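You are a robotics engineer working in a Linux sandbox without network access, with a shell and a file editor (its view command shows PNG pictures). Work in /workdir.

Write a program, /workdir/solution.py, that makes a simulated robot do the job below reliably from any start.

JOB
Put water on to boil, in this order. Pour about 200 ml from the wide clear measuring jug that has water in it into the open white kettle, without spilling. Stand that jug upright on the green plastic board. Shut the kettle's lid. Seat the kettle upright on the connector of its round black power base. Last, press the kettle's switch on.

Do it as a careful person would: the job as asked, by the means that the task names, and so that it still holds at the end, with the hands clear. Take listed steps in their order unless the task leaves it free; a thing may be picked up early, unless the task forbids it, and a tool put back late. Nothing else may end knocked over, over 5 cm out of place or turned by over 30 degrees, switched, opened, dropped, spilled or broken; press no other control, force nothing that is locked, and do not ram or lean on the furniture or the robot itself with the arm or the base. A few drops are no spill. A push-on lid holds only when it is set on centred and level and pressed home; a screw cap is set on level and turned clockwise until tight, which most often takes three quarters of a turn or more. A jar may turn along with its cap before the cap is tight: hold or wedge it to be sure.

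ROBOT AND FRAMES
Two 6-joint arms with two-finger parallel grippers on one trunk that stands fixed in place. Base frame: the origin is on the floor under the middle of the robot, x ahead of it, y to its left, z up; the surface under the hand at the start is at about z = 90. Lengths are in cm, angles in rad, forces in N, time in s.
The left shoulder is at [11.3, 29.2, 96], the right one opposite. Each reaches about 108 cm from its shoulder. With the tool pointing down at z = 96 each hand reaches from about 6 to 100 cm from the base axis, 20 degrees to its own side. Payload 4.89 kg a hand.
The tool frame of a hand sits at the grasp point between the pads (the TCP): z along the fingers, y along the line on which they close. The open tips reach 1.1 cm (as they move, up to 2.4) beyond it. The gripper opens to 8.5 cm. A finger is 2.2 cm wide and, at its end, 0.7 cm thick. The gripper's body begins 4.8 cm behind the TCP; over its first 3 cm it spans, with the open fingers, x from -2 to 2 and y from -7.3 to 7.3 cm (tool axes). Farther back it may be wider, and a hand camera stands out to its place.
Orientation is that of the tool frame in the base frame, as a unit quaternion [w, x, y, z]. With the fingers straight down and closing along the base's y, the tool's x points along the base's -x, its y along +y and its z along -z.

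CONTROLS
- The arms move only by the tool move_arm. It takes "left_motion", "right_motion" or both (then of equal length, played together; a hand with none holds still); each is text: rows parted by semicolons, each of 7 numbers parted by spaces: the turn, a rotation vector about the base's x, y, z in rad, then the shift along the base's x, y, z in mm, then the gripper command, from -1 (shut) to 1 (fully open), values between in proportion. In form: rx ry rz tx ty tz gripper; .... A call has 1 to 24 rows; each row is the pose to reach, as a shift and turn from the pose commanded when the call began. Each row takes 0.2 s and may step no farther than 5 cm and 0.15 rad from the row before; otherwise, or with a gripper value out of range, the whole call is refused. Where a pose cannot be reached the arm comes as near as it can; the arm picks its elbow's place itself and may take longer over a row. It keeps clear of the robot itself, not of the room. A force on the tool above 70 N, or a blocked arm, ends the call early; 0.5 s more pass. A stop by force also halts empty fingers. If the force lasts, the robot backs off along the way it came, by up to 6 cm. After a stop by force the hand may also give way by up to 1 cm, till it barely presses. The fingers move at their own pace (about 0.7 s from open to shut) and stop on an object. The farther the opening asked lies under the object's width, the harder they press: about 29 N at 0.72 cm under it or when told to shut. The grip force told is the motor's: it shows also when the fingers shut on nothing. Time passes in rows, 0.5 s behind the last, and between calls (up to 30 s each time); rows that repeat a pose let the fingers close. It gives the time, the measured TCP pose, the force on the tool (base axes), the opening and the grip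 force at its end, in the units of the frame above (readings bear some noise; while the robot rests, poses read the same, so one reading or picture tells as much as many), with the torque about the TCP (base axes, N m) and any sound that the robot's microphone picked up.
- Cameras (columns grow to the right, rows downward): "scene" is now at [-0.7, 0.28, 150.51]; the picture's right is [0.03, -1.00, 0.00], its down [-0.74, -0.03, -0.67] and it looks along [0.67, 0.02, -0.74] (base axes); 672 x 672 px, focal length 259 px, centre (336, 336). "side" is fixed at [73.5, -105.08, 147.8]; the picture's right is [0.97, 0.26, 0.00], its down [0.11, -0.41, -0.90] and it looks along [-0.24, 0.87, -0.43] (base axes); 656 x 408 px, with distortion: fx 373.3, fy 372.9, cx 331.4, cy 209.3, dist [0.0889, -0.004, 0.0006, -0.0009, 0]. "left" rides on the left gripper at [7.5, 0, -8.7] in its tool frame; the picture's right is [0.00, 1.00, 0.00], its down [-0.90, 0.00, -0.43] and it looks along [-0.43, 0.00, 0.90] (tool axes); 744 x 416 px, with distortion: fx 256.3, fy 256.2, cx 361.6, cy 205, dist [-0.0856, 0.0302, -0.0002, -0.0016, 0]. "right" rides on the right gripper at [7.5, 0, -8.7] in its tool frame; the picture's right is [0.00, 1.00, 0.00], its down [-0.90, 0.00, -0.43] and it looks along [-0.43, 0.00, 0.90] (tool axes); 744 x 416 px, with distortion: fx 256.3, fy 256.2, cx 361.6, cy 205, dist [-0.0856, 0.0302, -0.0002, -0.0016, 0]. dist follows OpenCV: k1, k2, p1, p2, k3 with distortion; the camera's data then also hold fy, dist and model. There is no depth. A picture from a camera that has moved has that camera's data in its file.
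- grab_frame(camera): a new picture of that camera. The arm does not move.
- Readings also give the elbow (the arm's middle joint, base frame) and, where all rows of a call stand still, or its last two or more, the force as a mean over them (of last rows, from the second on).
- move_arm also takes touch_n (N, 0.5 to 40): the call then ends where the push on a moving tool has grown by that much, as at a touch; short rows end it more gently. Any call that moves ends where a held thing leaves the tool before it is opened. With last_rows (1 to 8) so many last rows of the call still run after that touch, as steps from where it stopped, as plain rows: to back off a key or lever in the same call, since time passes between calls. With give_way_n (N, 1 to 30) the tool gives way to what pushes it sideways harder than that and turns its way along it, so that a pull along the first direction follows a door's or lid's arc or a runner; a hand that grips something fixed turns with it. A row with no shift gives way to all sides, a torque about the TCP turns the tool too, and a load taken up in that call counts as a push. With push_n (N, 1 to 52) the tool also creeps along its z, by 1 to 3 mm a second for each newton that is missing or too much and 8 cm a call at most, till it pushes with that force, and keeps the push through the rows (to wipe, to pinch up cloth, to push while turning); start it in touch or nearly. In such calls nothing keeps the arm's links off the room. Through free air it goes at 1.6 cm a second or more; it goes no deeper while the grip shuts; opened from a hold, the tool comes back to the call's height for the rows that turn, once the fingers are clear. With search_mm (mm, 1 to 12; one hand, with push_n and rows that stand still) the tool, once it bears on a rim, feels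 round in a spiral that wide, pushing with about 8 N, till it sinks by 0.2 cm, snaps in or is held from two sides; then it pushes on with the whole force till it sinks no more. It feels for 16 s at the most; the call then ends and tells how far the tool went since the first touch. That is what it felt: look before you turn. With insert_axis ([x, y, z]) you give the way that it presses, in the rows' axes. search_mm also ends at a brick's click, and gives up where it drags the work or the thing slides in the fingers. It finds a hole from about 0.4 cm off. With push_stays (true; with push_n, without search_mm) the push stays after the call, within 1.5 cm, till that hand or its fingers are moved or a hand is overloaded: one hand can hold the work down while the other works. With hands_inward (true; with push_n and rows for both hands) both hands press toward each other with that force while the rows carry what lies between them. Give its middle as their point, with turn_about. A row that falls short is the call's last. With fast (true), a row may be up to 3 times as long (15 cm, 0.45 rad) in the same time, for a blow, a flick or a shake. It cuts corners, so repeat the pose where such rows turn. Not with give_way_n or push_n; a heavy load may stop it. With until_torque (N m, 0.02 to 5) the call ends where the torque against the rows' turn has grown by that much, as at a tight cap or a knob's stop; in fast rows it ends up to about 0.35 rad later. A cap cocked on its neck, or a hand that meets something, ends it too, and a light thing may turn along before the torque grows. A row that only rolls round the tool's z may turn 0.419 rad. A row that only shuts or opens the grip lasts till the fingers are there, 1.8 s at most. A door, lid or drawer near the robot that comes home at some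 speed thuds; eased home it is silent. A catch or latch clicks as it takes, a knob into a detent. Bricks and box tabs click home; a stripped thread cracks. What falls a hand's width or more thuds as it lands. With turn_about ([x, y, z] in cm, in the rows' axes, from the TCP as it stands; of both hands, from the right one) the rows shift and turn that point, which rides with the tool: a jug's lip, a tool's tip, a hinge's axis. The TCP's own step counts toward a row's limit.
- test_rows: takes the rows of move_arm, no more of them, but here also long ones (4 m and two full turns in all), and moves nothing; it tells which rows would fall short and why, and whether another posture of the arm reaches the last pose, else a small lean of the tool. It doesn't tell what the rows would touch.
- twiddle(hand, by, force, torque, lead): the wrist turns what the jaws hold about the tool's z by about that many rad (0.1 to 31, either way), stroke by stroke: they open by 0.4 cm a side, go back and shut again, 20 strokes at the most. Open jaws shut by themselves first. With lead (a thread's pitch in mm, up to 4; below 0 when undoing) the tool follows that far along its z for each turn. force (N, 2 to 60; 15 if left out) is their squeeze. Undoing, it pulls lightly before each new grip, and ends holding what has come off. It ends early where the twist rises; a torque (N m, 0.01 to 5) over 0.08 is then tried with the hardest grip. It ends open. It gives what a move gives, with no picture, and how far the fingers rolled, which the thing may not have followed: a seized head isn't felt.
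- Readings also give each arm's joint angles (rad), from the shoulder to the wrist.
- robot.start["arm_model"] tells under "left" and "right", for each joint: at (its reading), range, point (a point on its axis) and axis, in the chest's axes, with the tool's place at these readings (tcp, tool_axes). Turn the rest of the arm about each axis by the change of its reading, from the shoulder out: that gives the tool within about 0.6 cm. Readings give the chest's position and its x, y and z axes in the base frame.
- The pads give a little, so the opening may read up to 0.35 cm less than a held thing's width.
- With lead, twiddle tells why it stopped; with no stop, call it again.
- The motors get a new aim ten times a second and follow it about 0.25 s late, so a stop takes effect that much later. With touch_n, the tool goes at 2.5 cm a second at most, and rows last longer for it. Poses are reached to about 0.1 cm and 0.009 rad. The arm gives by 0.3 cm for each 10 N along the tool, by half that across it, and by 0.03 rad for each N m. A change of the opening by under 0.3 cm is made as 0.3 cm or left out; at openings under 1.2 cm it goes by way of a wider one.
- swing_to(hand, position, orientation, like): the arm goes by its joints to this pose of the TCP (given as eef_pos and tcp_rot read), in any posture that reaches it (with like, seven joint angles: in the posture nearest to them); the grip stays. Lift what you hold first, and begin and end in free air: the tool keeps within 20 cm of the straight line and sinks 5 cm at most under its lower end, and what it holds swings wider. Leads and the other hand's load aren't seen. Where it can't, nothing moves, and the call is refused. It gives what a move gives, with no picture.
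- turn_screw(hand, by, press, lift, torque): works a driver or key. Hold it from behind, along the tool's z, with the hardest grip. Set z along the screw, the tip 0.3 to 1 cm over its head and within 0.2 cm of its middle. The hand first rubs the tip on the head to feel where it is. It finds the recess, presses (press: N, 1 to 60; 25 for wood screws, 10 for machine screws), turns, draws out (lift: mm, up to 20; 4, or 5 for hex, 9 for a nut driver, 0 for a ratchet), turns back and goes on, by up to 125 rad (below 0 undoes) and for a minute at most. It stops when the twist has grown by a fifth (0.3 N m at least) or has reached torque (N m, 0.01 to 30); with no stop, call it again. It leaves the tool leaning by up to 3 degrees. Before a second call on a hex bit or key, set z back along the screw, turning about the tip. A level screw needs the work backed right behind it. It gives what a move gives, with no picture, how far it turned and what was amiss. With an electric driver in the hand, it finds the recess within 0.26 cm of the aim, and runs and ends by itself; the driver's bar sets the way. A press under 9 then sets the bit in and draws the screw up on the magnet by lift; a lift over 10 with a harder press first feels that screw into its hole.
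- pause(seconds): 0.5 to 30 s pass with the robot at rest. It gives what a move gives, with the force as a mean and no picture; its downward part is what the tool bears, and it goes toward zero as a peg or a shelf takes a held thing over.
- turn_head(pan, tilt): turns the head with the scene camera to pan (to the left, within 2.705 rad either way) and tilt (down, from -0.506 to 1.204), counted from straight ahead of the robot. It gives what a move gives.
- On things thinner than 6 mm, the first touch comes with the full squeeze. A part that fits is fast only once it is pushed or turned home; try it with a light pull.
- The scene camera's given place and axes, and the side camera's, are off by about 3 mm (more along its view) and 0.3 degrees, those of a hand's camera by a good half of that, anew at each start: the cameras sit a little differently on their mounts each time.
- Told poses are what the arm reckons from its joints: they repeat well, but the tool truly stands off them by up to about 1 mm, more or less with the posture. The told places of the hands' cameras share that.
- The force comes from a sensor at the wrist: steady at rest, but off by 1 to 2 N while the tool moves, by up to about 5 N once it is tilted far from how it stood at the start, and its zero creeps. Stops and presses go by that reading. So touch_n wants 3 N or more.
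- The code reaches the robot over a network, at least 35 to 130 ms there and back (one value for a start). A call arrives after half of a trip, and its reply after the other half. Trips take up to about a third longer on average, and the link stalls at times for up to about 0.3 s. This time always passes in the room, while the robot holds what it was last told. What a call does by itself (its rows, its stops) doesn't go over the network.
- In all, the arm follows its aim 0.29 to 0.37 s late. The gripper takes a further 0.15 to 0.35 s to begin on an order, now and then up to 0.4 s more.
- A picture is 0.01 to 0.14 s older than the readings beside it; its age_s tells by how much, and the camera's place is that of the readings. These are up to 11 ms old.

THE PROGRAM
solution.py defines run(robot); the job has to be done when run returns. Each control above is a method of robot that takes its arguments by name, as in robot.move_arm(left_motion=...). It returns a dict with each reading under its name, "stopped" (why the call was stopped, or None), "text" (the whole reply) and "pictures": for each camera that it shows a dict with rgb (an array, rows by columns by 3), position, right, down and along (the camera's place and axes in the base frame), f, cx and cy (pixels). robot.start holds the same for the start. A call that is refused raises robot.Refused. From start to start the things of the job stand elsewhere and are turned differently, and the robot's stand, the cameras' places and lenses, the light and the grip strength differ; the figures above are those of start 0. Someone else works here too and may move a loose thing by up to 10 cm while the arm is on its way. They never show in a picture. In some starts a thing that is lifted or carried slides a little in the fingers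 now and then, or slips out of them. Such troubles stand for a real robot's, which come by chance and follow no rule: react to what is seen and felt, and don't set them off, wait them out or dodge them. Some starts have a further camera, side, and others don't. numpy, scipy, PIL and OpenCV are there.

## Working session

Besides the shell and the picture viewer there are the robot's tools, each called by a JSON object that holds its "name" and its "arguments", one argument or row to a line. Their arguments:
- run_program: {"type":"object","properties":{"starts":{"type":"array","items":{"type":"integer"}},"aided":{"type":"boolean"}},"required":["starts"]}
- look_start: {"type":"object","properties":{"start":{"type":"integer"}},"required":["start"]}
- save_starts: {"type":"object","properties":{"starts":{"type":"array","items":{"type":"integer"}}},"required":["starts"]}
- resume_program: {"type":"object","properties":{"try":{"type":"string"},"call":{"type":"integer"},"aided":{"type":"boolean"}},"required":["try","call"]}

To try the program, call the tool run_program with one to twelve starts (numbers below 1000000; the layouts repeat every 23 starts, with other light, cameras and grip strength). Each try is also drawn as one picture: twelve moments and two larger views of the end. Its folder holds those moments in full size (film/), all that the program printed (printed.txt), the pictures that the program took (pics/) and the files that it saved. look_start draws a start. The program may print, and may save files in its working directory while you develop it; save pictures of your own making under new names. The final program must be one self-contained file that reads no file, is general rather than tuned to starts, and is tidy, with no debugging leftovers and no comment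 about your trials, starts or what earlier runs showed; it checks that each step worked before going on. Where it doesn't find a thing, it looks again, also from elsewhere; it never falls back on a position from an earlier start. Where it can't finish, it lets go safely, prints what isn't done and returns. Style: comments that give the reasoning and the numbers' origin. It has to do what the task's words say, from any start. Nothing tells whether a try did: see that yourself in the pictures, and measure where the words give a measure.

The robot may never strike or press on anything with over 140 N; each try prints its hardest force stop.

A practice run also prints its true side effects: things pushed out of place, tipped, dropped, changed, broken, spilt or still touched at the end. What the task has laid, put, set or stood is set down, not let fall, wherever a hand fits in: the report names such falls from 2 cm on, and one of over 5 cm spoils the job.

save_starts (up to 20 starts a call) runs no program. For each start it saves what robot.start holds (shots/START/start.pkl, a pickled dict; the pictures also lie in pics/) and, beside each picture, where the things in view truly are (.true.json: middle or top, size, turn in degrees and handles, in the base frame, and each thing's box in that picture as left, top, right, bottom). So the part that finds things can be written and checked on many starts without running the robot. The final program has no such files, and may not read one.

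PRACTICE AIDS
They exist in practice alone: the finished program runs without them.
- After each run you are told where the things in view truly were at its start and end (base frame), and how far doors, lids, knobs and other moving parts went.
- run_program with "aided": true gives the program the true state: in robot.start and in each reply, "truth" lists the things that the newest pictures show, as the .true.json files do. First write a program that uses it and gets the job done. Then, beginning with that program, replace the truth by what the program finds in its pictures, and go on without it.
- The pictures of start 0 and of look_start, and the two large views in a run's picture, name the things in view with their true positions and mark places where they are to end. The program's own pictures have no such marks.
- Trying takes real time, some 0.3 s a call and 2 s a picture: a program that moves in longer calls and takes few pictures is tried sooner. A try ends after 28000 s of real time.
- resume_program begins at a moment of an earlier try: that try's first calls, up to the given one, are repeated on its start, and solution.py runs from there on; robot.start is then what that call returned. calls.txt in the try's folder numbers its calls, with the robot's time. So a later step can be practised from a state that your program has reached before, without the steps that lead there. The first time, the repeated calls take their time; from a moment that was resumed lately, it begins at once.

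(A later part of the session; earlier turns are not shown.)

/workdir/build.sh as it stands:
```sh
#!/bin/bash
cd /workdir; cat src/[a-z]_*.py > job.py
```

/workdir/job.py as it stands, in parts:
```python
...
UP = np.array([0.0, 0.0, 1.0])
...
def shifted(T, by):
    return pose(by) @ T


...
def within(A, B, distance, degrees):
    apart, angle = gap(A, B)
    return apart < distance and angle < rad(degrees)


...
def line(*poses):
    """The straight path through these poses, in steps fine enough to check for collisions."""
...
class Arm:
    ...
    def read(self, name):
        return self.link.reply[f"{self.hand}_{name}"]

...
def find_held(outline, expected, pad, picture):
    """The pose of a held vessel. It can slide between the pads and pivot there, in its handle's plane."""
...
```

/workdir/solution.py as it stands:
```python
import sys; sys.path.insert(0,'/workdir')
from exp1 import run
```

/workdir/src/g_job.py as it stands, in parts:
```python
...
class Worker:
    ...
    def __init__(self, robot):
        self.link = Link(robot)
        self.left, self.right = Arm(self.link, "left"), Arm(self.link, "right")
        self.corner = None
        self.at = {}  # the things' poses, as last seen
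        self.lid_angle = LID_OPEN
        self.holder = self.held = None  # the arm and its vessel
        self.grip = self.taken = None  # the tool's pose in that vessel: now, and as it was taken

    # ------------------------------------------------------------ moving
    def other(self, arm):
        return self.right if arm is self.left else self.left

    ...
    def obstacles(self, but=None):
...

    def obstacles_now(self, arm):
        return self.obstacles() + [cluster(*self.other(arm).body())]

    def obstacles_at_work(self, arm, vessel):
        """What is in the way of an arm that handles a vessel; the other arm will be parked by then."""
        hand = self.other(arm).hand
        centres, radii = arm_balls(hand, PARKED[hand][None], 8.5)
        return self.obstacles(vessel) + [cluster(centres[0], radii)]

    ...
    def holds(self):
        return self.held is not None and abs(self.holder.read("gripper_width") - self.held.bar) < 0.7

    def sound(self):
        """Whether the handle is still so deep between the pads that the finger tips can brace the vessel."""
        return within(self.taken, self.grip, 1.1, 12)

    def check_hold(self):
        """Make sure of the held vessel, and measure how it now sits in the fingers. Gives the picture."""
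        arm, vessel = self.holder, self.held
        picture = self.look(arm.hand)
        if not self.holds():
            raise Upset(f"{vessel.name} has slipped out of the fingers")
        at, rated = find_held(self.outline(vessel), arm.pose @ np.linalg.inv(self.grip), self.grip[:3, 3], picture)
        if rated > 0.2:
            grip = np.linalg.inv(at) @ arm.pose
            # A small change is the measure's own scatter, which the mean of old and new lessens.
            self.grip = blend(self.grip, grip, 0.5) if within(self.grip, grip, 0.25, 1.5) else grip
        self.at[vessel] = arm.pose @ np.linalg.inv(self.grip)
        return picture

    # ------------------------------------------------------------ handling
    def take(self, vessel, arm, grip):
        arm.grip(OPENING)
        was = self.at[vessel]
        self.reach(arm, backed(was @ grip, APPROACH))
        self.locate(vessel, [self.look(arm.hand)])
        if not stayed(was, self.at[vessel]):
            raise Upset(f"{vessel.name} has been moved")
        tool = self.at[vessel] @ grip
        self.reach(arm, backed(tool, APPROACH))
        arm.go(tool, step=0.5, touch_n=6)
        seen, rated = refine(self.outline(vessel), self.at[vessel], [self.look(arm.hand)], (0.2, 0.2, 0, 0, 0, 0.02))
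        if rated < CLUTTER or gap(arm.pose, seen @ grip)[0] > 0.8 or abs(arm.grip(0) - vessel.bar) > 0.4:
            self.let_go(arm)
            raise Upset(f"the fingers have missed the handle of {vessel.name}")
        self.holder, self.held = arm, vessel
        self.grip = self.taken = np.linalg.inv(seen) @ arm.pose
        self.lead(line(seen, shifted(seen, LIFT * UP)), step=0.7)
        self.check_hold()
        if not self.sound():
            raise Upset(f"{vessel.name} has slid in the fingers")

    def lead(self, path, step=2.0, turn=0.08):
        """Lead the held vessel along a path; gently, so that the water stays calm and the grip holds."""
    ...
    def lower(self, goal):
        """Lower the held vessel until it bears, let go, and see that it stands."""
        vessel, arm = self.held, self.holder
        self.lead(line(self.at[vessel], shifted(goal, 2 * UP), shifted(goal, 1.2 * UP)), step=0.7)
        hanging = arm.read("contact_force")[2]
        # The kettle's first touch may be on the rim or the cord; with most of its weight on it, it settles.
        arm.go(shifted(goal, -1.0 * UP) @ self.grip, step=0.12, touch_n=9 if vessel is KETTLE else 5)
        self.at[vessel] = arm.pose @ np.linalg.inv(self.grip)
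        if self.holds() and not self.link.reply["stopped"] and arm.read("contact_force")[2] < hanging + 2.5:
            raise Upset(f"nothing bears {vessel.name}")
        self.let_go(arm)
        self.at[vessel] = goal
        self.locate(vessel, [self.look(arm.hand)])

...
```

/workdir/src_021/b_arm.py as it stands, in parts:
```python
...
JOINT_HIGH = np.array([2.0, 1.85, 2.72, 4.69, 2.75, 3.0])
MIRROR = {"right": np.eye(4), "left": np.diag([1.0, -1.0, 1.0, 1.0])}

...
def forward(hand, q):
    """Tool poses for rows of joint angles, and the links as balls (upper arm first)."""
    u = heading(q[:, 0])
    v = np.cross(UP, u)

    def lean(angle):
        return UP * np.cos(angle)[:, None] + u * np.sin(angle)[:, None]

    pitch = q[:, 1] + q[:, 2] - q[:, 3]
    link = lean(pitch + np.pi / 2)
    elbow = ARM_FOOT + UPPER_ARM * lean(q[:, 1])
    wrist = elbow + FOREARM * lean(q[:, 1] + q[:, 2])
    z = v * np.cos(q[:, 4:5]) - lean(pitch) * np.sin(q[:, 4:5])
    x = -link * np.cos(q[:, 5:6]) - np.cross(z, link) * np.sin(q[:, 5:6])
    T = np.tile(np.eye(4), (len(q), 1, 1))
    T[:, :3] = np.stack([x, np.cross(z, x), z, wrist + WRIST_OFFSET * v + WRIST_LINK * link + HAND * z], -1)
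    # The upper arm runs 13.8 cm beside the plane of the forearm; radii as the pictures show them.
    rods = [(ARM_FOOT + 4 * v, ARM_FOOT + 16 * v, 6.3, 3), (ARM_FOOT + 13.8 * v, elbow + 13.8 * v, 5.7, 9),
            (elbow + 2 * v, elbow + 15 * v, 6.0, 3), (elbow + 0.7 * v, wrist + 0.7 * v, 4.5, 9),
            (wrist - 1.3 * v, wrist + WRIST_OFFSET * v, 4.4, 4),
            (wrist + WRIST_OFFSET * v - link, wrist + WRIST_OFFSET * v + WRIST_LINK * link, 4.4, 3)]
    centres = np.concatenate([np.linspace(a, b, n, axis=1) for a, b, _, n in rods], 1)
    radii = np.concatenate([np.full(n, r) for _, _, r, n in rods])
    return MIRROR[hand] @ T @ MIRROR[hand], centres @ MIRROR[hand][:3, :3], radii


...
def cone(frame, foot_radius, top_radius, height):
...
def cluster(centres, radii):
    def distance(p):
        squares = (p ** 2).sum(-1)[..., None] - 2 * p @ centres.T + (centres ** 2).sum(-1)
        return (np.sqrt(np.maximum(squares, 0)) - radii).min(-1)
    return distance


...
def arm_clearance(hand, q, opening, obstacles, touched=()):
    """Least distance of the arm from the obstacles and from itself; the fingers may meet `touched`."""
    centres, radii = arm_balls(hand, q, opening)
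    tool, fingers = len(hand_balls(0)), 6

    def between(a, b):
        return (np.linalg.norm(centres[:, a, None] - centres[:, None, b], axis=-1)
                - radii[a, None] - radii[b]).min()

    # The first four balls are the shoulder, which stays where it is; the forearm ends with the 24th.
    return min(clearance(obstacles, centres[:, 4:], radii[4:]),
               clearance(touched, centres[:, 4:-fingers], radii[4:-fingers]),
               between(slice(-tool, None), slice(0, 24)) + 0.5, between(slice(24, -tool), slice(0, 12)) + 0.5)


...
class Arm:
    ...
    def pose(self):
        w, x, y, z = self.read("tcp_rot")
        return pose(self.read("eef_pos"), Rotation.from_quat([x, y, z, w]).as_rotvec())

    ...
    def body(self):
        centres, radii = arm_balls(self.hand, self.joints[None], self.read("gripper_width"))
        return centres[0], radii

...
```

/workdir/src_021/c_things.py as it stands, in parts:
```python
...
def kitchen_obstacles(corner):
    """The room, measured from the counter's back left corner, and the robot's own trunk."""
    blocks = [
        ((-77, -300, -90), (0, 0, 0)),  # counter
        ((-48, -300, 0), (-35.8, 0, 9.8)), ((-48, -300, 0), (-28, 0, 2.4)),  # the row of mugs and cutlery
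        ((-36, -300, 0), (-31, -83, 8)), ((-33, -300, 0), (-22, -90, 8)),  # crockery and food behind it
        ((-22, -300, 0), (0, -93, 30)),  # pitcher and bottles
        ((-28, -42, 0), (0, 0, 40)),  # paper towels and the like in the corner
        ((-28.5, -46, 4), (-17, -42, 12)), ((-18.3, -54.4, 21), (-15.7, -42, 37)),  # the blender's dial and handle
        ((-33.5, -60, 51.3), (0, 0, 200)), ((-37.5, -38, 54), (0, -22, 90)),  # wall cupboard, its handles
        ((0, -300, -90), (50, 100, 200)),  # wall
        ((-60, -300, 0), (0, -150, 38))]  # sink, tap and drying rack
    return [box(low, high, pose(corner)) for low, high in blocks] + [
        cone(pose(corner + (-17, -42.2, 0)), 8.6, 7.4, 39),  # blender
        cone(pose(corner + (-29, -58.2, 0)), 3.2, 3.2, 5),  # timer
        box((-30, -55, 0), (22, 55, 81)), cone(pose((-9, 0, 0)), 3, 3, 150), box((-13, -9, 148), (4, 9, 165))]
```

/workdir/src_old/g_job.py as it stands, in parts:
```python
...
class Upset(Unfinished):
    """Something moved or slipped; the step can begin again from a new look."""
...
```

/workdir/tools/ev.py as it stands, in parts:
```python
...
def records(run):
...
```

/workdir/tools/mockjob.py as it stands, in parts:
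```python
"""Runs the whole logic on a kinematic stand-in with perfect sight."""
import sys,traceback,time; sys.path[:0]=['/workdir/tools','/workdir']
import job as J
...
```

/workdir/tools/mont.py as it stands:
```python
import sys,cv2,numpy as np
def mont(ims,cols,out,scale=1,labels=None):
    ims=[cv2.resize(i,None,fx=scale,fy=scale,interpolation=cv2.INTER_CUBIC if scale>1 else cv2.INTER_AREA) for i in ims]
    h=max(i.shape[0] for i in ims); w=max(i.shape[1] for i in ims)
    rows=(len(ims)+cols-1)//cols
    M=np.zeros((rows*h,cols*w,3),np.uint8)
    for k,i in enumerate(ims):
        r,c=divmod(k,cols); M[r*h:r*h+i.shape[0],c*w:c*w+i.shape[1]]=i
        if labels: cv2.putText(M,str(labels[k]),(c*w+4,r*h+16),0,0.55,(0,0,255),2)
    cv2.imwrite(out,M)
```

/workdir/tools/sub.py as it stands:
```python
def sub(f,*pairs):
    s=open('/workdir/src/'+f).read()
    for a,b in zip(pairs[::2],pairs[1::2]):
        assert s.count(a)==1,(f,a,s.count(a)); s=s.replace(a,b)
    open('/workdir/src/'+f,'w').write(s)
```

```bash
cd /workdir && cat tools/sub.py && cat > /tmp/e.py <<'EOF'
import sys; sys.path.insert(0,'/workdir/tools')
from sub import sub
sub('b_arm.py',"ARM_FOOT + 16 * v, 6.3, 3)","ARM_FOOT + 16 * v, 7.5, 3)",
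"""               between(slice(-tool, None), slice(0, 24)) + 0.5, between(slice(24, -tool), slice(0, 12)) + 0.5)""",
"""               between(slice(-tool, None), slice(0, 24)) - OWN_MARGIN, between(slice(24, -tool), slice(0, 12)))""",
"""MIRROR = {""","""# The robot will not let a hand come near its own arm, nor one arm near the other, and then leaves the path
# that it was given. test_rows shows that these margins, with the least clearance on top, keep out of that.
OWN_MARGIN, OTHER_MARGIN = 2.0, 3.8
MIRROR = {""")
sub('c_things.py',"cone(pose((-9, 0, 0)), 3, 3, 150)","cone(pose((-9, 0, 0)), 5, 5, 150)")
sub('g_job.py',"""    def obstacles_now(self, arm):
        return self.obstacles() + [cluster(*self.other(arm).body())]
""","""    def obstacles_now(self, arm):
        centres, radii = self.other(arm).body()
        return self.obstacles() + [cluster(centres, radii + OTHER_MARGIN)]
""","[cluster(centres[0], radii)]","[cluster(centres[0], radii + OTHER_MARGIN)]")
EOF
python3 /tmp/e.py; ./build.sh; export OMP_NUM_THREADS=1; (python3 tools/mockjob.py 0 1 2 3 4 6 9 10 11 13 > /tmp/m1.txt 2>&1 &) ; timeout 570 python3 tools/mockjob.py 14 15 16 17 18 19 20 21 22 28 > /tmp/m2.txt 2>&1; cat /tmp/m1.txt /tmp/m2.txt
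```

```text
def sub(f,*pairs):
    s=open('/workdir/src/'+f).read()
    for a,b in zip(pairs[::2],pairs[1::2]):
        assert s.count(a)==1,(f,a,s.count(a)); s=s.replace(a,b)
    open('/workdir/src/'+f,'w').write(s)
0 [39.  4.] -85 [48. 34.] 110 ('take jug left 65^; to 48,13 y268 n11 z107 x39 hi4 lowtip0; to 44,-37 y135 n27 z107 x44 hi4 lowtip0; poke left 2; take kettle left 67v; to 99,18 y200 n32 z104 x48 hi0 lowtip0; poke left 10', 120, 47, 285.8) 17
1 [42.  2.] -33 [48. 22.] 94 ('take jug left 65^; to 45,1 y263 n16 z107 x42 hi4 lowtip0; to 44,-34 y135 n26 z107 x44 hi4 lowtip0; poke left 2; take kettle left 70v; to 97,12 y190 n30 z104 x48 hi0 lowtip0; poke left 5', 118, 45, 282.0) 16
2 [41.  9.] -150 [45. 41.] -97 ('take jug left 65^; to 55,60 y61 n46 z107 x21 hi7 lowtip0; to 44,-36 y60 n47 z107 x44 hi27 lowtip0; poke left 1; take kettle left 70v; to 94,4 y190 n38 z104 x45 hi0 lowtip0; poke left 4', 141, 60, 335.8) 57
3 [49. 16.] -66 [46. 51.] 67 ('take jug left 65^; to 54,31 y291 n13 z107 x49 hi4 lowtip0; to 50,-29 y45 n30 z107 x50 hi4 lowtip0; poke left 2; take kettle left 70v; to 99,11 y180 n39 z104 x46 hi0 lowtip0; poke left 3', 122, 48, 291.1) 15
4 [ 51. -12.] 174 [50. 20.] 100 ('take jug left 65^; to 45,-1 y258 n20 z107 x45 hi4 lowtip0; to 54,-41 y150 n23 z107 x45 hi4 lowtip0; poke left 2; take kettle left 67v; to 98,4 y180 n31 z104 x50 hi0 lowtip0; poke left 3', 120, 47, 287.4) 17
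6 [42. 13.] -18 [49. 41.] 179 ('take jug left 65^; to 64,26 y315 n15 z107 x42 hi6 lowtip0; to 44,-30 y45 n33 z107 x44 hi9 lowtip0; poke left 2; take kettle left 73v; to 93,11 y180 n34 z104 x49 hi0 lowtip0; poke left 3', 121, 47, 291.7) 22
9 [48.  1.] 164 [44. 34.] -84 ('take jug left 65^; to 57,51 y52 n47 z107 x48 hi37 lowtip0; to 48,-41 y60 n47 z107 x48 hi24 lowtip0; poke left 2; take kettle left 70v; to 98,8 y180 n35 z104 x44 hi0 lowtip0; poke left 9', 137, 59, 324.1) 48
10 [46. -3.] -17 [46. 25.] -134 ('take jug left 75^; to 47,-3 y0 n7 z93 x46 hi0 lowtip0; take jug left 65^; to 68,25 y2 n24 z107 x47 hi22 lowtip9; to 49,-36 y60 n34 z107 x49 hi13 lowtip0; poke left 1; take kettle left 70v; to 98,14 y190 n31 z104 x46 hi0 lowtip0; poke left 10', 142, 56, 331.1) 39
11 [40. -6.] -38 [43. 14.] 166 ('take jug right 65^; to 64,9 y346 n18 z107 x40 hi12 lowtip0; to 42,-41 y345 n30 z107 x42 hi12 lowtip0; poke left 3; take kettle left 70v; to 92,4 y190 n30 z104 x43 hi0 lowtip0; poke left 6', 124, 49, 293.2) 17
13 [49. -5.] 1 [43. 20.] -99 ('take jug left 65^; to 59,33 y37 n30 z107 x49 hi28 lowtip6; to 49,-36 y90 n38 z107 x48 hi21 lowtip0; poke left 1; take kettle left 70v; to 98,18 y200 n32 z104 x43 hi0 lowtip0; poke left 11', 129, 53, 304.9) 46
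14 [45.  1.] -87 [49. 23.] -5 ('take jug left 65^; to 33,9 y219 n15 z107 x33 hi4 lowtip0; to 50,-34 y150 n25 z107 x33 hi4 lowtip0; poke left 3; take kettle left 73^; to 51,23 y330 n8 z93 x49 hi0 lowtip0; take kettle left 63v; to 103,18 y190 n29 z102 x51 hi0 lowtip0; poke left 21', 135, 52, 315.4) 18
15 [43. -8.] -79 [45. 35.] -84 ('take jug left 75^; to 46,-8 y240 n11 z94 x43 hi0 lowtip0; take jug left 65^; to 58,52 y52 n34 z107 x46 hi25 lowtip0; to 49,-41 y75 n48 z107 x49 hi24 lowtip0; poke left 1; take kettle left 73v; to 92,6 y180 n35 z104 x45 hi0 lowtip0; poke left 7', 153, 63, 357.9) 88
16 [ 46. -14.] 95 [47. 24.] -166 ('take jug right 65^; to 46,-14 y60 n10 z93 x46 hi0 lowtip0; take jug left 65^; to 65,13 y330 n27 z107 x46 hi10 lowtip0; to 46,-43 y75 n33 z107 x46 hi9 lowtip0; poke left 2; take kettle left 70v; to 95,1 y180 n33 z104 x47 hi0 lowtip0; poke left 7', 151, 59, 360.7) 37
17 [39. -7.] 173 [46. 24.] -122 ('take jug left 65^; to 66,29 y14 n44 z107 x39 hi36 lowtip0; to 44,-36 y75 n35 z107 x44 hi18 lowtip0; poke left 1; take kettle left 73v; to 90,7 y200 n30 z104 x46 hi0 lowtip0; poke left 7', 129, 53, 310.1) 47
18 [46. -8.] -166 [42. 22.] 0 ('take jug left 65^; to 27,8 y224 n16 z107 x27 hi4 lowtip0; to 49,-41 y135 n27 z107 x27 hi4 lowtip0; poke left 2; take kettle left 73^; to 46,22 y30 n9 z93 x42 hi0 lowtip0; take kettle left 70v; to 96,4 y180 n32 z104 x46 hi0 lowtip0; poke left 6', 141, 55, 324.3) 17
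19 [41.  0.] 2 [43. 46.] 73 ('take jug left 65^; to 49,26 y286 n19 z107 x41 hi4 lowtip0; to 49,-36 y60 n31 z107 x49 hi4 lowtip0; poke left 2; take kettle left 70v; to 95,6 y180 n39 z104 x43 hi0 lowtip0; poke left 3', 125, 50, 299.4) 17
20 [42. 15.] 121 [47. 39.] 111 ('take jug left 65^; to 47,18 y269 n41 z107 x42 hi7 lowtip0; to 49,-31 y150 n25 z107 x47 hi4 lowtip0; poke left 3; take kettle left 70v; to 98,26 y210 n31 z104 x47 hi0 lowtip0; poke left 21', 128, 51, 305.8) 16
21 [40. -3.] 43 [42. 43.] -18 ('take jug left 65^; to 29,60 y129 n33 z107 x25 hi4 lowtip0; to 44,-34 y45 n62 z107 x19 hi17 lowtip0; poke left 1; take kettle left 73v; to 96,21 y190 n34 z104 x42 hi0 lowtip0; poke left 12', 136, 57, 324.2) 62
22 [46. -1.] 133 [48. 39.] 128 ('take jug left 65^; to 50,18 y275 n43 z107 x46 hi4 lowtip0; to 49,-36 y135 n29 z107 x49 hi4 lowtip0; poke left 3; take kettle left 70v; to 97,11 y190 n35 z104 x48 hi0 lowtip0; poke left 4', 132, 53, 321.2) 21
28 [ 43. -15.] 171 [44. 25.] -36 ('take jug left 65^; to 33,43 y122 n60 z107 x20 hi4 lowtip0; to 46,-46 y75 n60 z107 x33 hi29 lowtip0; poke left 1; take kettle left 63v; to 99,16 y200 n32 z104 x44 hi0 lowtip0; poke left 21', 145, 63, 343.9) 37
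```

```bash
cd /workdir && cat tools/slid.py tools/ev.py; ls runs | tr '\n' ' '; ls runs/*/meta.json | wc -l
```

```text
"""slid.py run vessel pitch n n n ...: grip in each picture, tracked from the nominal one"""
import sys,json,glob; sys.path[:0]=['/workdir','/workdir/tools']
from devlib import *
from PIL import Image
run=glob.glob(f'/workdir/runs/{sys.argv[1]}')[0]; V={'j':JUG,'k':KETTLE}[sys.argv[2]]
grip=handle_grip(5.65,12.6,rad(float(sys.argv[3])),0) if V is JUG else handle_grip(5.85,16.15,rad(float(sys.argv[3])),np.pi)
for n in sys.argv[4:]:
    f=glob.glob(f'{run}/pics/{int(n):03d}_*.png')[0]; d=json.load(open(f[:-3]+'json')); d['rgb']=np.array(Image.open(f).convert('RGB'))
    p=Picture(d,(np.zeros((0,3)),np.zeros(0)))
    C=pose(d['position']); C[:3,:3]=np.c_[d['right'],d['down'],d['along']]
    tool=C@np.linalg.inv(CAMERA); tool[:3,:3]=Rotation.from_matrix(tool[:3,:3]).as_matrix()
    at,r=find_held(V.outline,tool@np.linalg.inv(grip),grip[:3,3],p)
    grip=np.linalg.inv(at)@tool
    print(n,f'r {r:.2f} jug',at[:3,3].round(1),f'yaw {np.degrees(yaw_of(at)):.0f} tilt {np.degrees(np.arcsin(at[2,0])):.1f} | grip',grip[:3,3].round(2),f'pitch {np.degrees(np.arctan2(-grip[2,2],-grip[0,2])):.1f} tool pitch {np.degrees(np.arcsin(-tool[2,2])):.0f}')
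import sys,glob,json; sys.path[:0]=['/workdir/tools','/workdir']
from vis import *; from cam import loadpic
def records(run):
    run=glob.glob(f'/workdir/runs/{run}*')[0]
    meta=json.load(open(run+'/meta.json')); files=sorted((f for f in glob.glob(run+'/pics/*.png') if not f.split('/')[-1].startswith('000')),key=lambda f:int(f.split('/')[-1].split('_')[0]))
    files=files[-len(meta):]
    out=[]
    for m,f in zip(meta,files):
        assert f.endswith(m['camera']+'.png'),(f,m['camera'])
        p=Picture(loadpic(f),screens(m['r'])); m['file']=f; m['at']={k:np.array(v) for k,v in m['at'].items()}
        if m['grip'] is not None: m['grip']=np.array(m['grip'])
        out.append((p,m))
    return out
def perr(A,P):
    D=np.linalg.inv(P)@A; return np.r_[D[:3,3],np.degrees(Rotation.from_matrix(D[:3,:3]).as_rotvec())].round(2)
if __name__=='__main__':
    for k,(p,m) in enumerate(records(sys.argv[1])): print(k,m['n'],m['file'].split('/')[-1],m['by'],m['held'])
003_start0 004_start0 005_start6 006_start0 007_start0 008_start0 009_start0 010_start0 010_start1 010_start2 010_start3 011_start3 012_start3 013_start3 014_start3 015_start3 016_start0 016_start13 016_start6 017_start11 017_start13 017_start14 017_start28 018_start13 019_start13 020_start0 020_start11 020_start13 020_start6 021_start10 021_start15 021_start16 021_start17 021_start18 021_start19 021_start20 021_start21 021_start22 021_start25 021_start4 021_start9 022_start10 022_start21 022_start22 022_start4 023_start21 024_start0 025_start0 26
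```

```bash
cd /workdir && cat > tools/heldrate.py <<'EOF'
from ev import *
for run in sys.argv[1:]:
    out=[]
    for p,m in records(run):
        if m['by'][-1]!='check_hold': continue
        V=JUG if 'jug' in m['held'] else KETTLE
        h=m['holder']; r=m['r']; w,x,y,z=r[h+'_tcp_rot']; tool=pose(r[h+'_eef_pos'],Rotation.from_quat([x,y,z,w]).as_rotvec())
        at,rated=find_held(V.outline,tool@np.linalg.inv(m['grip']),m['grip'][:3,3],p)
        out.append(f"{V.name[4]}{rated*100:.0f}")
    print(run,' '.join(out),flush=True)
EOF
cd tools; export OMP_NUM_THREADS=1; (python3 heldrate.py 022_start10 022_start21 020_start0 020_start11 > /tmp/h1.txt 2>&1 &); python3 heldrate.py 022_start22 022_start4 020_start13 020_start6 017_start14 017_start28; sleep 5; cat /tmp/h1.txt
```

```text
022_start22 j49 j54 j55 j55 j50 j51 j55 j57 j51 j50 j53 j51 j49 j43 j45 j45 j51 j50 j51 j48 j42 j39 j41 k34 k34 k34 k39 k45
022_start4 j53 j54 j50 j49 j48 j49 j46 j46 j44 j41 j40 j41 j45 j48 j48 j54 j49 j46 j48 k40 k34 k32 k36 k34 k36 k42 k48
020_start13 j51 j50 j59 j58 j47 j49 j56
020_start6 j56 j61 j59 j55 j52 j53 j52 j46 j51 j51 j51 j52 j45 j50 j50 j52 j47 j48 j50 j47 j51 j50 j50 j50 j49 j47 j47 j47 j51 j47 j51 j56 j54 j51 j51 j52 j47 j46 j48 j52 j50 j51 j55 j55 j54 j55
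017_start14 j49 j49 j51 j50 j51 j54 j50 j50 j49 j49 j52 j50 j51 j50 j37 k21 k15 k47 k48 k48 k49 k47
017_start28 j37 j52 j56 j56 j57 j56 j55 j54 j54 j55 j57 j54 j55 j51 j52 j54 j50 j46 k43 k42 k46 k43 k46
022_start10 j57 j55 j54 j52 j52 j52 j53 j50 j50 j50 j50 j46 j45 j45 j48 j45 j49 j43 j46 j42 j49 k44 k43 k38 k46 k44
022_start21 j54 j46 j48 j45 j55 j46 j12 j6 j10 j14 j12 j14 j11 j12 j7 j7 j4 j4 j5 j6 j5 j13 j10 j5 j5 j7
020_start0 j46 j49 j43 j45 j51 j55 j58 j56 j49 j51 j52 j53 j54 j44 j50 j51 j44 j48 j47 j45 j46 j51 j45 j48 j52 j45 j45 j51 j58 j55 j59 j58
020_start11 j52 j47 j49 j48 j54 j55 j53 j48 j48 j48 j48 j49 j44 j46 j47 j48 j47 j47 j42 j46 j46 j50 j51 j49 j47 j51 j49 j47 j42 j47 j46 j46 j48 j48 j49 j47 j50 j51 j49
```

```bash
cd /workdir && sed -n 60,100p runs/022_start4/printed.txt | cut -c1-260; grep -h "slipped\|left the" runs/02[0-2]*/printed.txt | sort | uniq -c | cut -c1-250; python3 tools/ev.py 017_start14 | grep -n kettle | head -20
```

```text
[83] t=208.1   spot kettle shut_lid/begin_poke 1 [49.7 20.1 90. ] y100 t0.0 err [0.01 0.25 0.  ] [0.  0.  0.1] ev 29
[83] t=208.1 poke left z [ 0.03 -0.17 -0.98] x [-0.19  0.97 -0.17]
   [84] t=213.8 None ['heard: click'] [48.33, 27.57, 120.95] [0.8, 0.4, -0.4]
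[88] t=220.8 ===== seat_kettle
[91] t=227.3   spot power base seat_kettle/locate 1 [98.   3.7 90.1] y-0 t2.7 err [-0.05 -0.14] ev 32
[95] t=236.7   spot power base look_at_base/locate 1 [97.7  3.5 90.2] y-0 t1.0 err [-0.27 -0.29] ev 31
[98] t=249.7   spot kettle look_closely/locate 2 [49.9 20.3 90. ] y104 t0.0 err [0.2  0.02 0.  ] [0.  0.  4.3] ev 38
[98] t=249.7 take left the kettle 67 cam -1.0
[101] t=258.0   spot kettle take/locate 1 [49.6 20.1 90. ] y100 t0.0 err [0.06 0.3  0.  ] [ 0.   0.  -0.2] ev 27
[107] t=270.4   hold [49.5 20.7 90.4] y100 t2.8 err [0.13 0.22 0.15] [-0.1 -1.5  0.1] grip [ 8.12 18.4 ] 65.0 2.34
Going on from a new look: the kettle has slid in the fingers.
[107] t=270.4 stand down [49.5 20.7 90.4] y100 t2.8 err [0.13 0.22 0.15] [-0.1 -1.5  0.1]
   [109] t=283.8 stopped in row 5 (left hand): the force on the tool changed by as much [] [48.24, 28.72, 109.67] [0.9, 0.6, -8.6]
[109] t=283.8 let go [49.5 20.3 91.5] y100 t1.3 err [-1.9   0.26  1.1 ] [0.2 5.5 0.1] [0.9, 0.6, -8.6]
[112] t=287.7   spot kettle lower/locate 1 [49.2 21.3 90. ] y102 t0.0 err [0.03 0.28 0.  ] [0. 0. 0.] ev 36
[112] t=287.7 stood down True
[115] t=291.4   spot kettle look_closely/locate 2 [49.1 21.4 90. ] y102 t0.0 err [0.1  0.29 0.  ] [0.  0.  0.2] ev 36
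[115] t=291.4 take left the kettle 67 cam -1.0
[118] t=298.1   spot kettle take/locate 1 [49.2 21.4 90. ] y102 t0.0 err [0.04 0.24 0.  ] [ 0.   0.  -0.1] ev 31
[124] t=309.7   hold [49.1 21.3 92.9] y102 t0.3 err [0.05 0.21 0.02] [ 0.2 -0.2 -0. ] grip [ 7.88 16.18] 67.2 2.34
[124] t=309.7 carry to None [97.71  3.5  94.81] 180 route 32 z 104.0
   [125] t=312.7 stopped in row 7 (left hand): the held thing left the tool; the comman [] [46.3, 28.63, 117.85] [1.5, 0.9, -1.4]
[125] t=312.7 let go [49.2 21.2 90. ] y112 t0.0 err [-1.44 -0.15  0.  ] [0.  0.  3.6] [1.5, 0.9, -1.4]
Going on from a new look: the kettle has slipped out of the fingers.
[130] t=327.7   spot kettle look_closely/locate 2 [48.5 22.8 90. ] y110 t0.0 err [ 0.26 -0.    0.  ] [0.  0.  2.4] ev 58
[130] t=327.7 take left the kettle 67 cam -1.0
[133] t=334.0   spot kettle take/locate 1 [48.3 22.6 90. ] y108 t0.0 err [0.12 0.2  0.  ] [0.  0.  0.2] ev 24
[139] t=345.9   hold [48.2 22.3 93. ] y109 t1.7 err [-0.07  0.46 -0.04] [ 1.   1.4 -0.3] grip [ 7.64 16.41] 68.5 2.34
[139] t=345.9 carry to None [97.71  3.5  94.81] 170 route 32 z 104.0
[141] t=349.7   hold [ 50.5  20.2 104.5] y121 t1.1 err [-0.07  0.23  0.08] [-0.5  0.9 -0.4] grip [ 7.87 16.26] 67.3 2.34
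[143] t=353.8   hold [ 64.3   8.1 103.6] y138 t4.4 err [0.04 0.32 0.04] [ 0.2  1.2 -0.1] grip [ 7.79 16.6 ] 62.5 2.34
Going on from a new look: the kettle has slid in the fingers.
[143] t=353.8 carry to None [97.71  3.5  94.81] 180 route 19 z 104.0
[145] t=365.9   hold [ 73.5   3.5 104.4] y152 t0.9 err [0.05 0.29 0.13] [0.2 1.1 0. ] grip [ 7.78 16.53] 62.3 2.34
[147] t=369.6   hold [ 88.1   3.5 102.6] y167 t0.6 err [0.01 0.21 0.2 ] [0.1 1.8 0.4] grip [ 7.68 16.59] 62.7 2.34
[149] t=374.0   hold [97.6  3.6 94.9] y-180 t1.5 err [0.2  0.26 0.18] [-0.7  0.5 -0.5] grip [ 7.89 16.41] 61.4 2.34
   [151] t=380.9 stopped in row 18 (left hand): the force on the tool changed by as muc [] [89.82, 3.72, 108.15] [1.9, 1.6, -6.2]
[151] t=380.9 let go [97.8  3.5 91.8] y-180 t0.4 err [0.19 0.38 0.19] [-0.1  0.4 -0.5] [1.9, 1.6, -6.2]
[154] t=386.1   spot kettle lower/locate 1 [97.8  3.5 91.9] y180 t0.8 err [0.22 0.38 0.27] [ 0.1  0.8 -0.2] ev 30
[154] t=386.1 ===== press_switch
[157] t=395.2   spot kettle press_switch/begin_poke 1 [97.7  3.8 91.9] y-179 t0.3 err [0.28 0.07 0.29] [ 0.3 -0.   1.1] ev 16
      1    [125] t=312.7 stopped in row 7 (left hand): the held thing left the tool; the comman [] [46.3, 28.63, 117.85] [1.5, 0.9, -1.4]
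      2 Going on from a new look: the jug has slipped out of the fingers.
      2 Going on from a new look: the kettle has slipped out of the fingers.
      1 [102] t=238.0 take left the jug 55 cam 1.0
      1 [103] t=264.2 take left the kettle 70 cam -1.0
      1 [107] t=273.5 take left the jug 55 cam 1.0
      1 [115] t=291.4 take left the kettle 67 cam -1.0
      1 [119] t=311.3 take left the kettle 73 cam -1.0
      1 [130] t=327.7 take left the kettle 67 cam -1.0
      1 [149] t=372.5 take left the jug 55 cam 1.0
      1 [24] t=80.4 take left the jug 75 cam 1.0
      1 [27] t=89.8 take left the jug 65 cam 1.0
      1 [28] t=104.3 take left the jug 55 cam 1.0
      1 [38] t=97.1 take left the jug 55 cam 1.0
      1 [41] t=108.9 take left the jug 55 cam 1.0
      1 [43] t=133.0 take left the jug 55 cam 1.0
      1 [47] t=153.9 take left the jug 65 cam 1.0
      1 [4] t=23.4 take left the jug 75 cam 1.0
      1 [4] t=28.9 take left the jug 65 cam 1.0
      1 [5] t=28.6 take left the jug 55 cam 1.0
      1 [5] t=29.0 take left the jug 55 cam 1.0
      1 [5] t=29.8 take left the jug 65 cam 1.0
      1 [5] t=33.5 take left the jug 75 cam 1.0
      1 [5] t=35.2 take left the jug 65 cam 1.0
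      1 [5] t=36.6 take left the jug 65 cam 1.0
      1 [62] t=178.8 take left the jug 45 cam 1.0
      1 [79] t=219.7 take left the jug 55 cam 1.0
      1 [98] t=249.7 take left the kettle 67 cam -1.0
31:30 71 092_left.png ['attempt', 'seat_kettle', 'locate', 'look_from'] None
32:31 74 096_left.png ['run', 'attempt', 'seat_kettle', 'look_at_base'] None
33:32 76 099_left.png ['seat_kettle', 'fetch', 'look_closely', 'look_from'] None
34:33 77 100_scene.png ['attempt', 'seat_kettle', 'fetch', 'look_closely'] None
35:34 80 103_left.png ['attempt', 'seat_kettle', 'fetch', 'take'] None
36:35 83 107_left.png ['attempt', 'seat_kettle', 'fetch', 'take'] None
37:36 86 110_left.png ['seat_kettle', 'fetch', 'take', 'check_hold'] the kettle
38:37 88 113_left.png ['fetch', 'set_down', 'carry', 'check_hold'] the kettle
39:38 93 118_left.png ['seat_kettle', 'fetch', 'set_down', 'lower'] None
42:41 98 124_left.png ['seat_kettle', 'fetch', 'look_closely', 'look_from'] None
43:42 99 125_scene.png ['attempt', 'seat_kettle', 'fetch', 'look_closely'] None
44:43 102 128_left.png ['attempt', 'seat_kettle', 'fetch', 'take'] None
45:44 105 132_left.png ['attempt', 'seat_kettle', 'fetch', 'take'] None
46:45 108 135_left.png ['seat_kettle', 'fetch', 'take', 'check_hold'] the kettle
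47:46 110 137_left.png ['attempt', 'seat_kettle', 'carry', 'check_hold'] the kettle
48:47 112 139_left.png ['attempt', 'seat_kettle', 'carry', 'check_hold'] the kettle
49:48 114 142_left.png ['attempt', 'seat_kettle', 'carry', 'check_hold'] the kettle
50:49 116 144_left.png ['attempt', 'seat_kettle', 'carry', 'check_hold'] the kettle
51:50 121 150_left.png ['run', 'attempt', 'seat_kettle', 'lower'] None
```

```bash
cd /workdir && cat tools/pm.py | head -30; python3 tools/pm.py 017_start14 2 1 0.8 107 110 113 135; grep -n "hold\|take" runs/017_start14/printed.txt | tail -12 | cut -c1-200
```

```text
"""pm.py run cols scale gamma idx..."""
import sys,glob; sys.path[:0]=['/workdir/tools']
from mont import *
run,cols,scale,gamma=sys.argv[1],int(sys.argv[2]),float(sys.argv[3]),float(sys.argv[4])
ims=[];lab=[]
for a in sys.argv[5:]:
    r,n=a.split(':') if ':' in a else (run,a)
    f=glob.glob(f'/workdir/runs/{r}*/pics/{int(n):03d}_*.png')[0]
    im=cv2.imread(f); ims.append((255*(im/255)**gamma).astype(np.uint8)); lab.append(a)
mont(ims,cols,'/workdir/viz/m1.png',scale,lab)
35:[51] t=146.4   hold [ 49.3 -26.2  94. ] y165 t0.6 err [-0.01 -0.16  0.06] [-0.5  0.  -0.4] grip [ 7.93 12.62] 55.6 2.16
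49:[77] t=210.3 take left the kettle 73 cam 1.0
50:[80] t=220.6   spot kettle take/locate 1 [49.5 22.8 90. ] y-9 t0.0 err [0.2  0.04 0.  ] [ 0.   0.  -3.9] ev 13
51:[86] t=232.8   hold [49.1 23.1 93.2] y-8 t2.5 err [-0.3   0.23  0.19] [ 0.9  2.3 -0.9] grip [ 7.48 16.34] 75.5 2.4
53:[88] t=237.0   hold [51. 23. 93.] y-30 t0.2 err [-0.37  0.02  0.15] [-0.2  2.5 -0.7] grip [ 7.48 16.34] 75.5 2.4
59:[99] t=260.0 take left the kettle 63 cam -1.0
60:[102] t=270.6   spot kettle take/locate 1 [51.  23.2 90. ] y-29 t0.0 err [0.08 0.18 0.  ] [0. 0. 0.] ev 38
61:[108] t=283.1   hold [51.1 23.3 92.9] y-29 t0.4 err [ 0.02  0.12 -0.01] [0.2 0.3 0.2] grip [ 7.95 16.3 ] 63.0 2.36
63:[110] t=286.9   hold [ 56.8  22.1 101.5] y-62 t0.7 err [-0.01  0.01  0.02] [-0.5  0.4  0.4] grip [ 8.02 16.36] 63.0 2.36
64:[112] t=292.1   hold [ 73.4  18.2 101.5] y-99 t0.3 err [ 0.08  0.16 -0.07] [ 0.2 -0.2 -0. ] grip [ 8.07 16.3 ] 63.1 2.36
65:[114] t=296.4   hold [ 90.6  17.8 101.5] y-138 t0.3 err [-0.01  0.1   0.05] [-0.1  0.2 -0.4] grip [ 8.06 16.24] 63.2 2.36
66:[116] t=301.2   hold [103.6  17.6  94.7] y-170 t0.4 err [-0.02  0.01  0.09] [0.4 0.1 0.7] grip [ 8.12 16.24] 63.1 2.36
```

View /workdir/viz/m1.png

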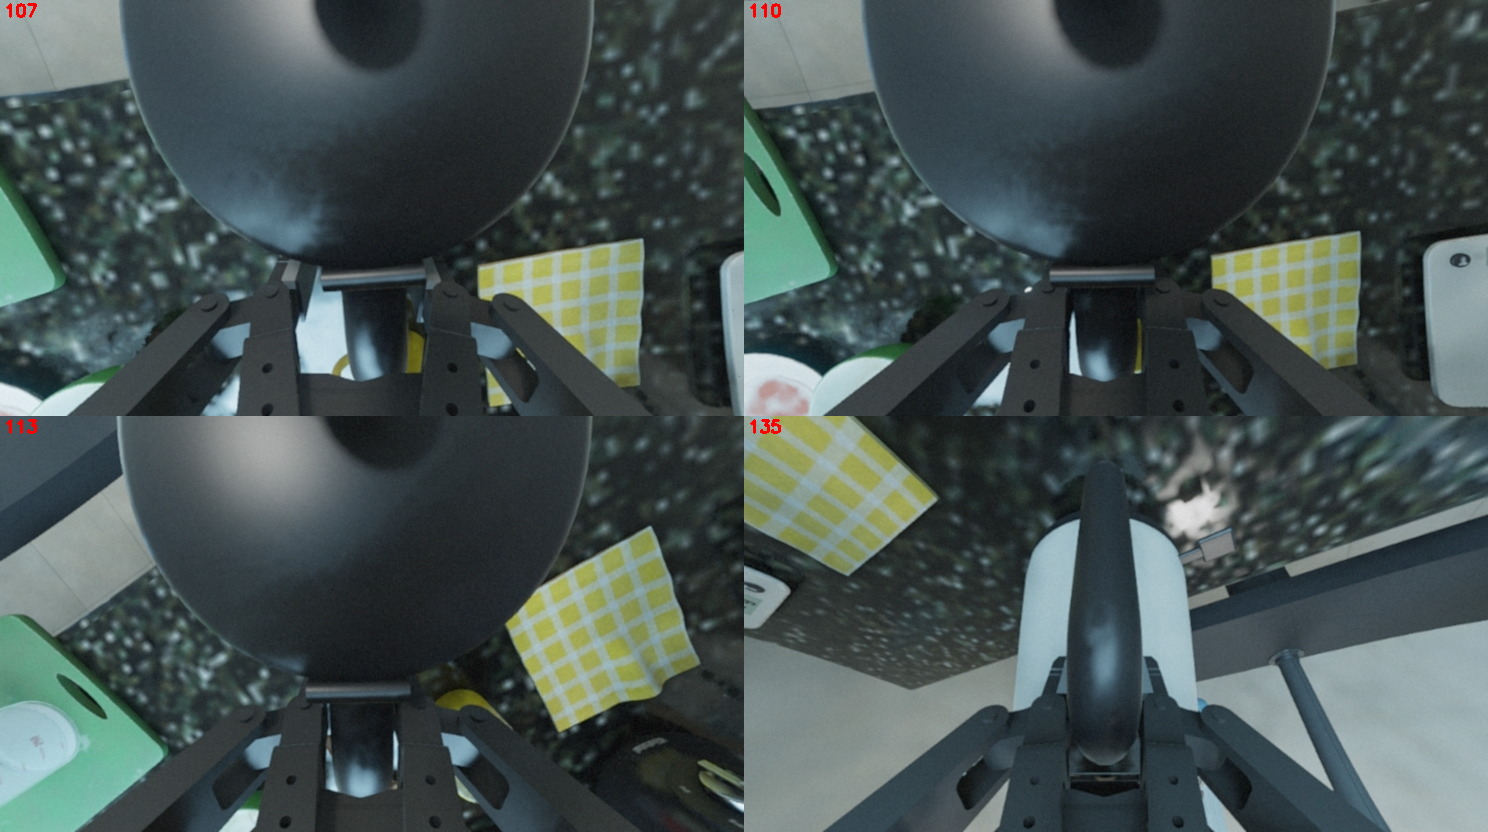

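```bash
cd /workdir && cat > /tmp/e.py <<'EOF'
import sys; sys.path.insert(0,'/workdir/tools')
from sub import sub
sub('g_job.py',
"""        self.grip = self.taken = None  # the tool's pose in that vessel: now, and as it was taken
""","""        self.grip = self.taken = None  # the tool's pose in that vessel: now, and as it was taken
        self.rated, self.in_view = 0, True  # how well the camera showed it then, and whether it still does
""",
"""        return self.held is not None and abs(self.holder.read("gripper_width") - self.held.bar) < 0.7
""","""        \"\"\"Fingers that have lost their vessel shut fully.\"\"\"
        return self.held is not None and self.holder.read("gripper_width") > 0.7
""",
"""        return within(self.taken, self.grip, 1.1, 12)
""","""        square = abs(self.holder.read("gripper_width") - self.held.bar) < 0.4
        return self.in_view and square and within(self.taken, self.grip, 1.1, 12)
""",
"""        self.at[vessel] = arm.pose @ np.linalg.inv(self.grip)
        return picture
""","""        self.at[vessel] = arm.pose @ np.linalg.inv(self.grip)
        self.in_view = rated > min(0.2, self.rated / 2)
        if not self.in_view:
            raise Upset(f"{vessel.name} has twisted in the fingers")
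        return picture
""",
"""        self.holder, self.held = arm, vessel
""","""        self.holder, self.held, self.rated = arm, vessel, rated
""",
"""        self.lead(line(self.at[vessel], shifted(goal, 2 * UP), shifted(goal, 1.2 * UP)), step=0.7)
""","""        doubt = 1.2 if self.in_view else 6  # how far its foot may be from where it is thought to be
        over = np.clip(self.at[vessel][2, 3] - goal[2, 3], 0, doubt + 0.8)
        self.lead(line(self.at[vessel], shifted(goal, over * UP), shifted(goal, min(over, doubt) * UP)), step=0.7)
""",
"shifted(goal, -1.0 * UP) @ self.grip","shifted(goal, -doubt * UP) @ self.grip")
EOF
python3 /tmp/e.py; ./build.sh; OMP_NUM_THREADS=1 python3 tools/mockjob.py 0 14; printf "import sys; sys.path.insert(0,'/workdir')\nfrom devjob import run\n" > solution.py; python3 -c "print([(s,s%23) for s in range(44,70)])"
```

```text
0 [39.  4.] -85 [48. 34.] 110 ('take jug left 65^; to 48,13 y268 n11 z107 x39 hi4 lowtip0; to 44,-37 y135 n27 z107 x44 hi4 lowtip0; poke left 2; take kettle left 67v; to 99,18 y200 n32 z104 x48 hi0 lowtip0; poke left 10', 120, 47, 286.6) 21
14 [45.  1.] -87 [49. 23.] -5 ('take jug left 65^; to 33,9 y219 n15 z107 x33 hi4 lowtip0; to 50,-34 y150 n25 z107 x33 hi4 lowtip0; poke left 3; take kettle left 73^; to 51,23 y330 n8 z93 x49 hi0 lowtip0; take kettle left 63v; to 103,18 y190 n29 z102 x51 hi0 lowtip0; poke left 21', 135, 52, 316.6) 19
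[(44, 21), (45, 22), (46, 0), (47, 1), (48, 2), (49, 3), (50, 4), (51, 5), (52, 6), (53, 7), (54, 8), (55, 9), (56, 10), (57, 11), (58, 12), (59, 13), (60, 14), (61, 15), (62, 16), (63, 17), (64, 18), (65, 19), (66, 20), (67, 21), (68, 22), (69, 0)]
```

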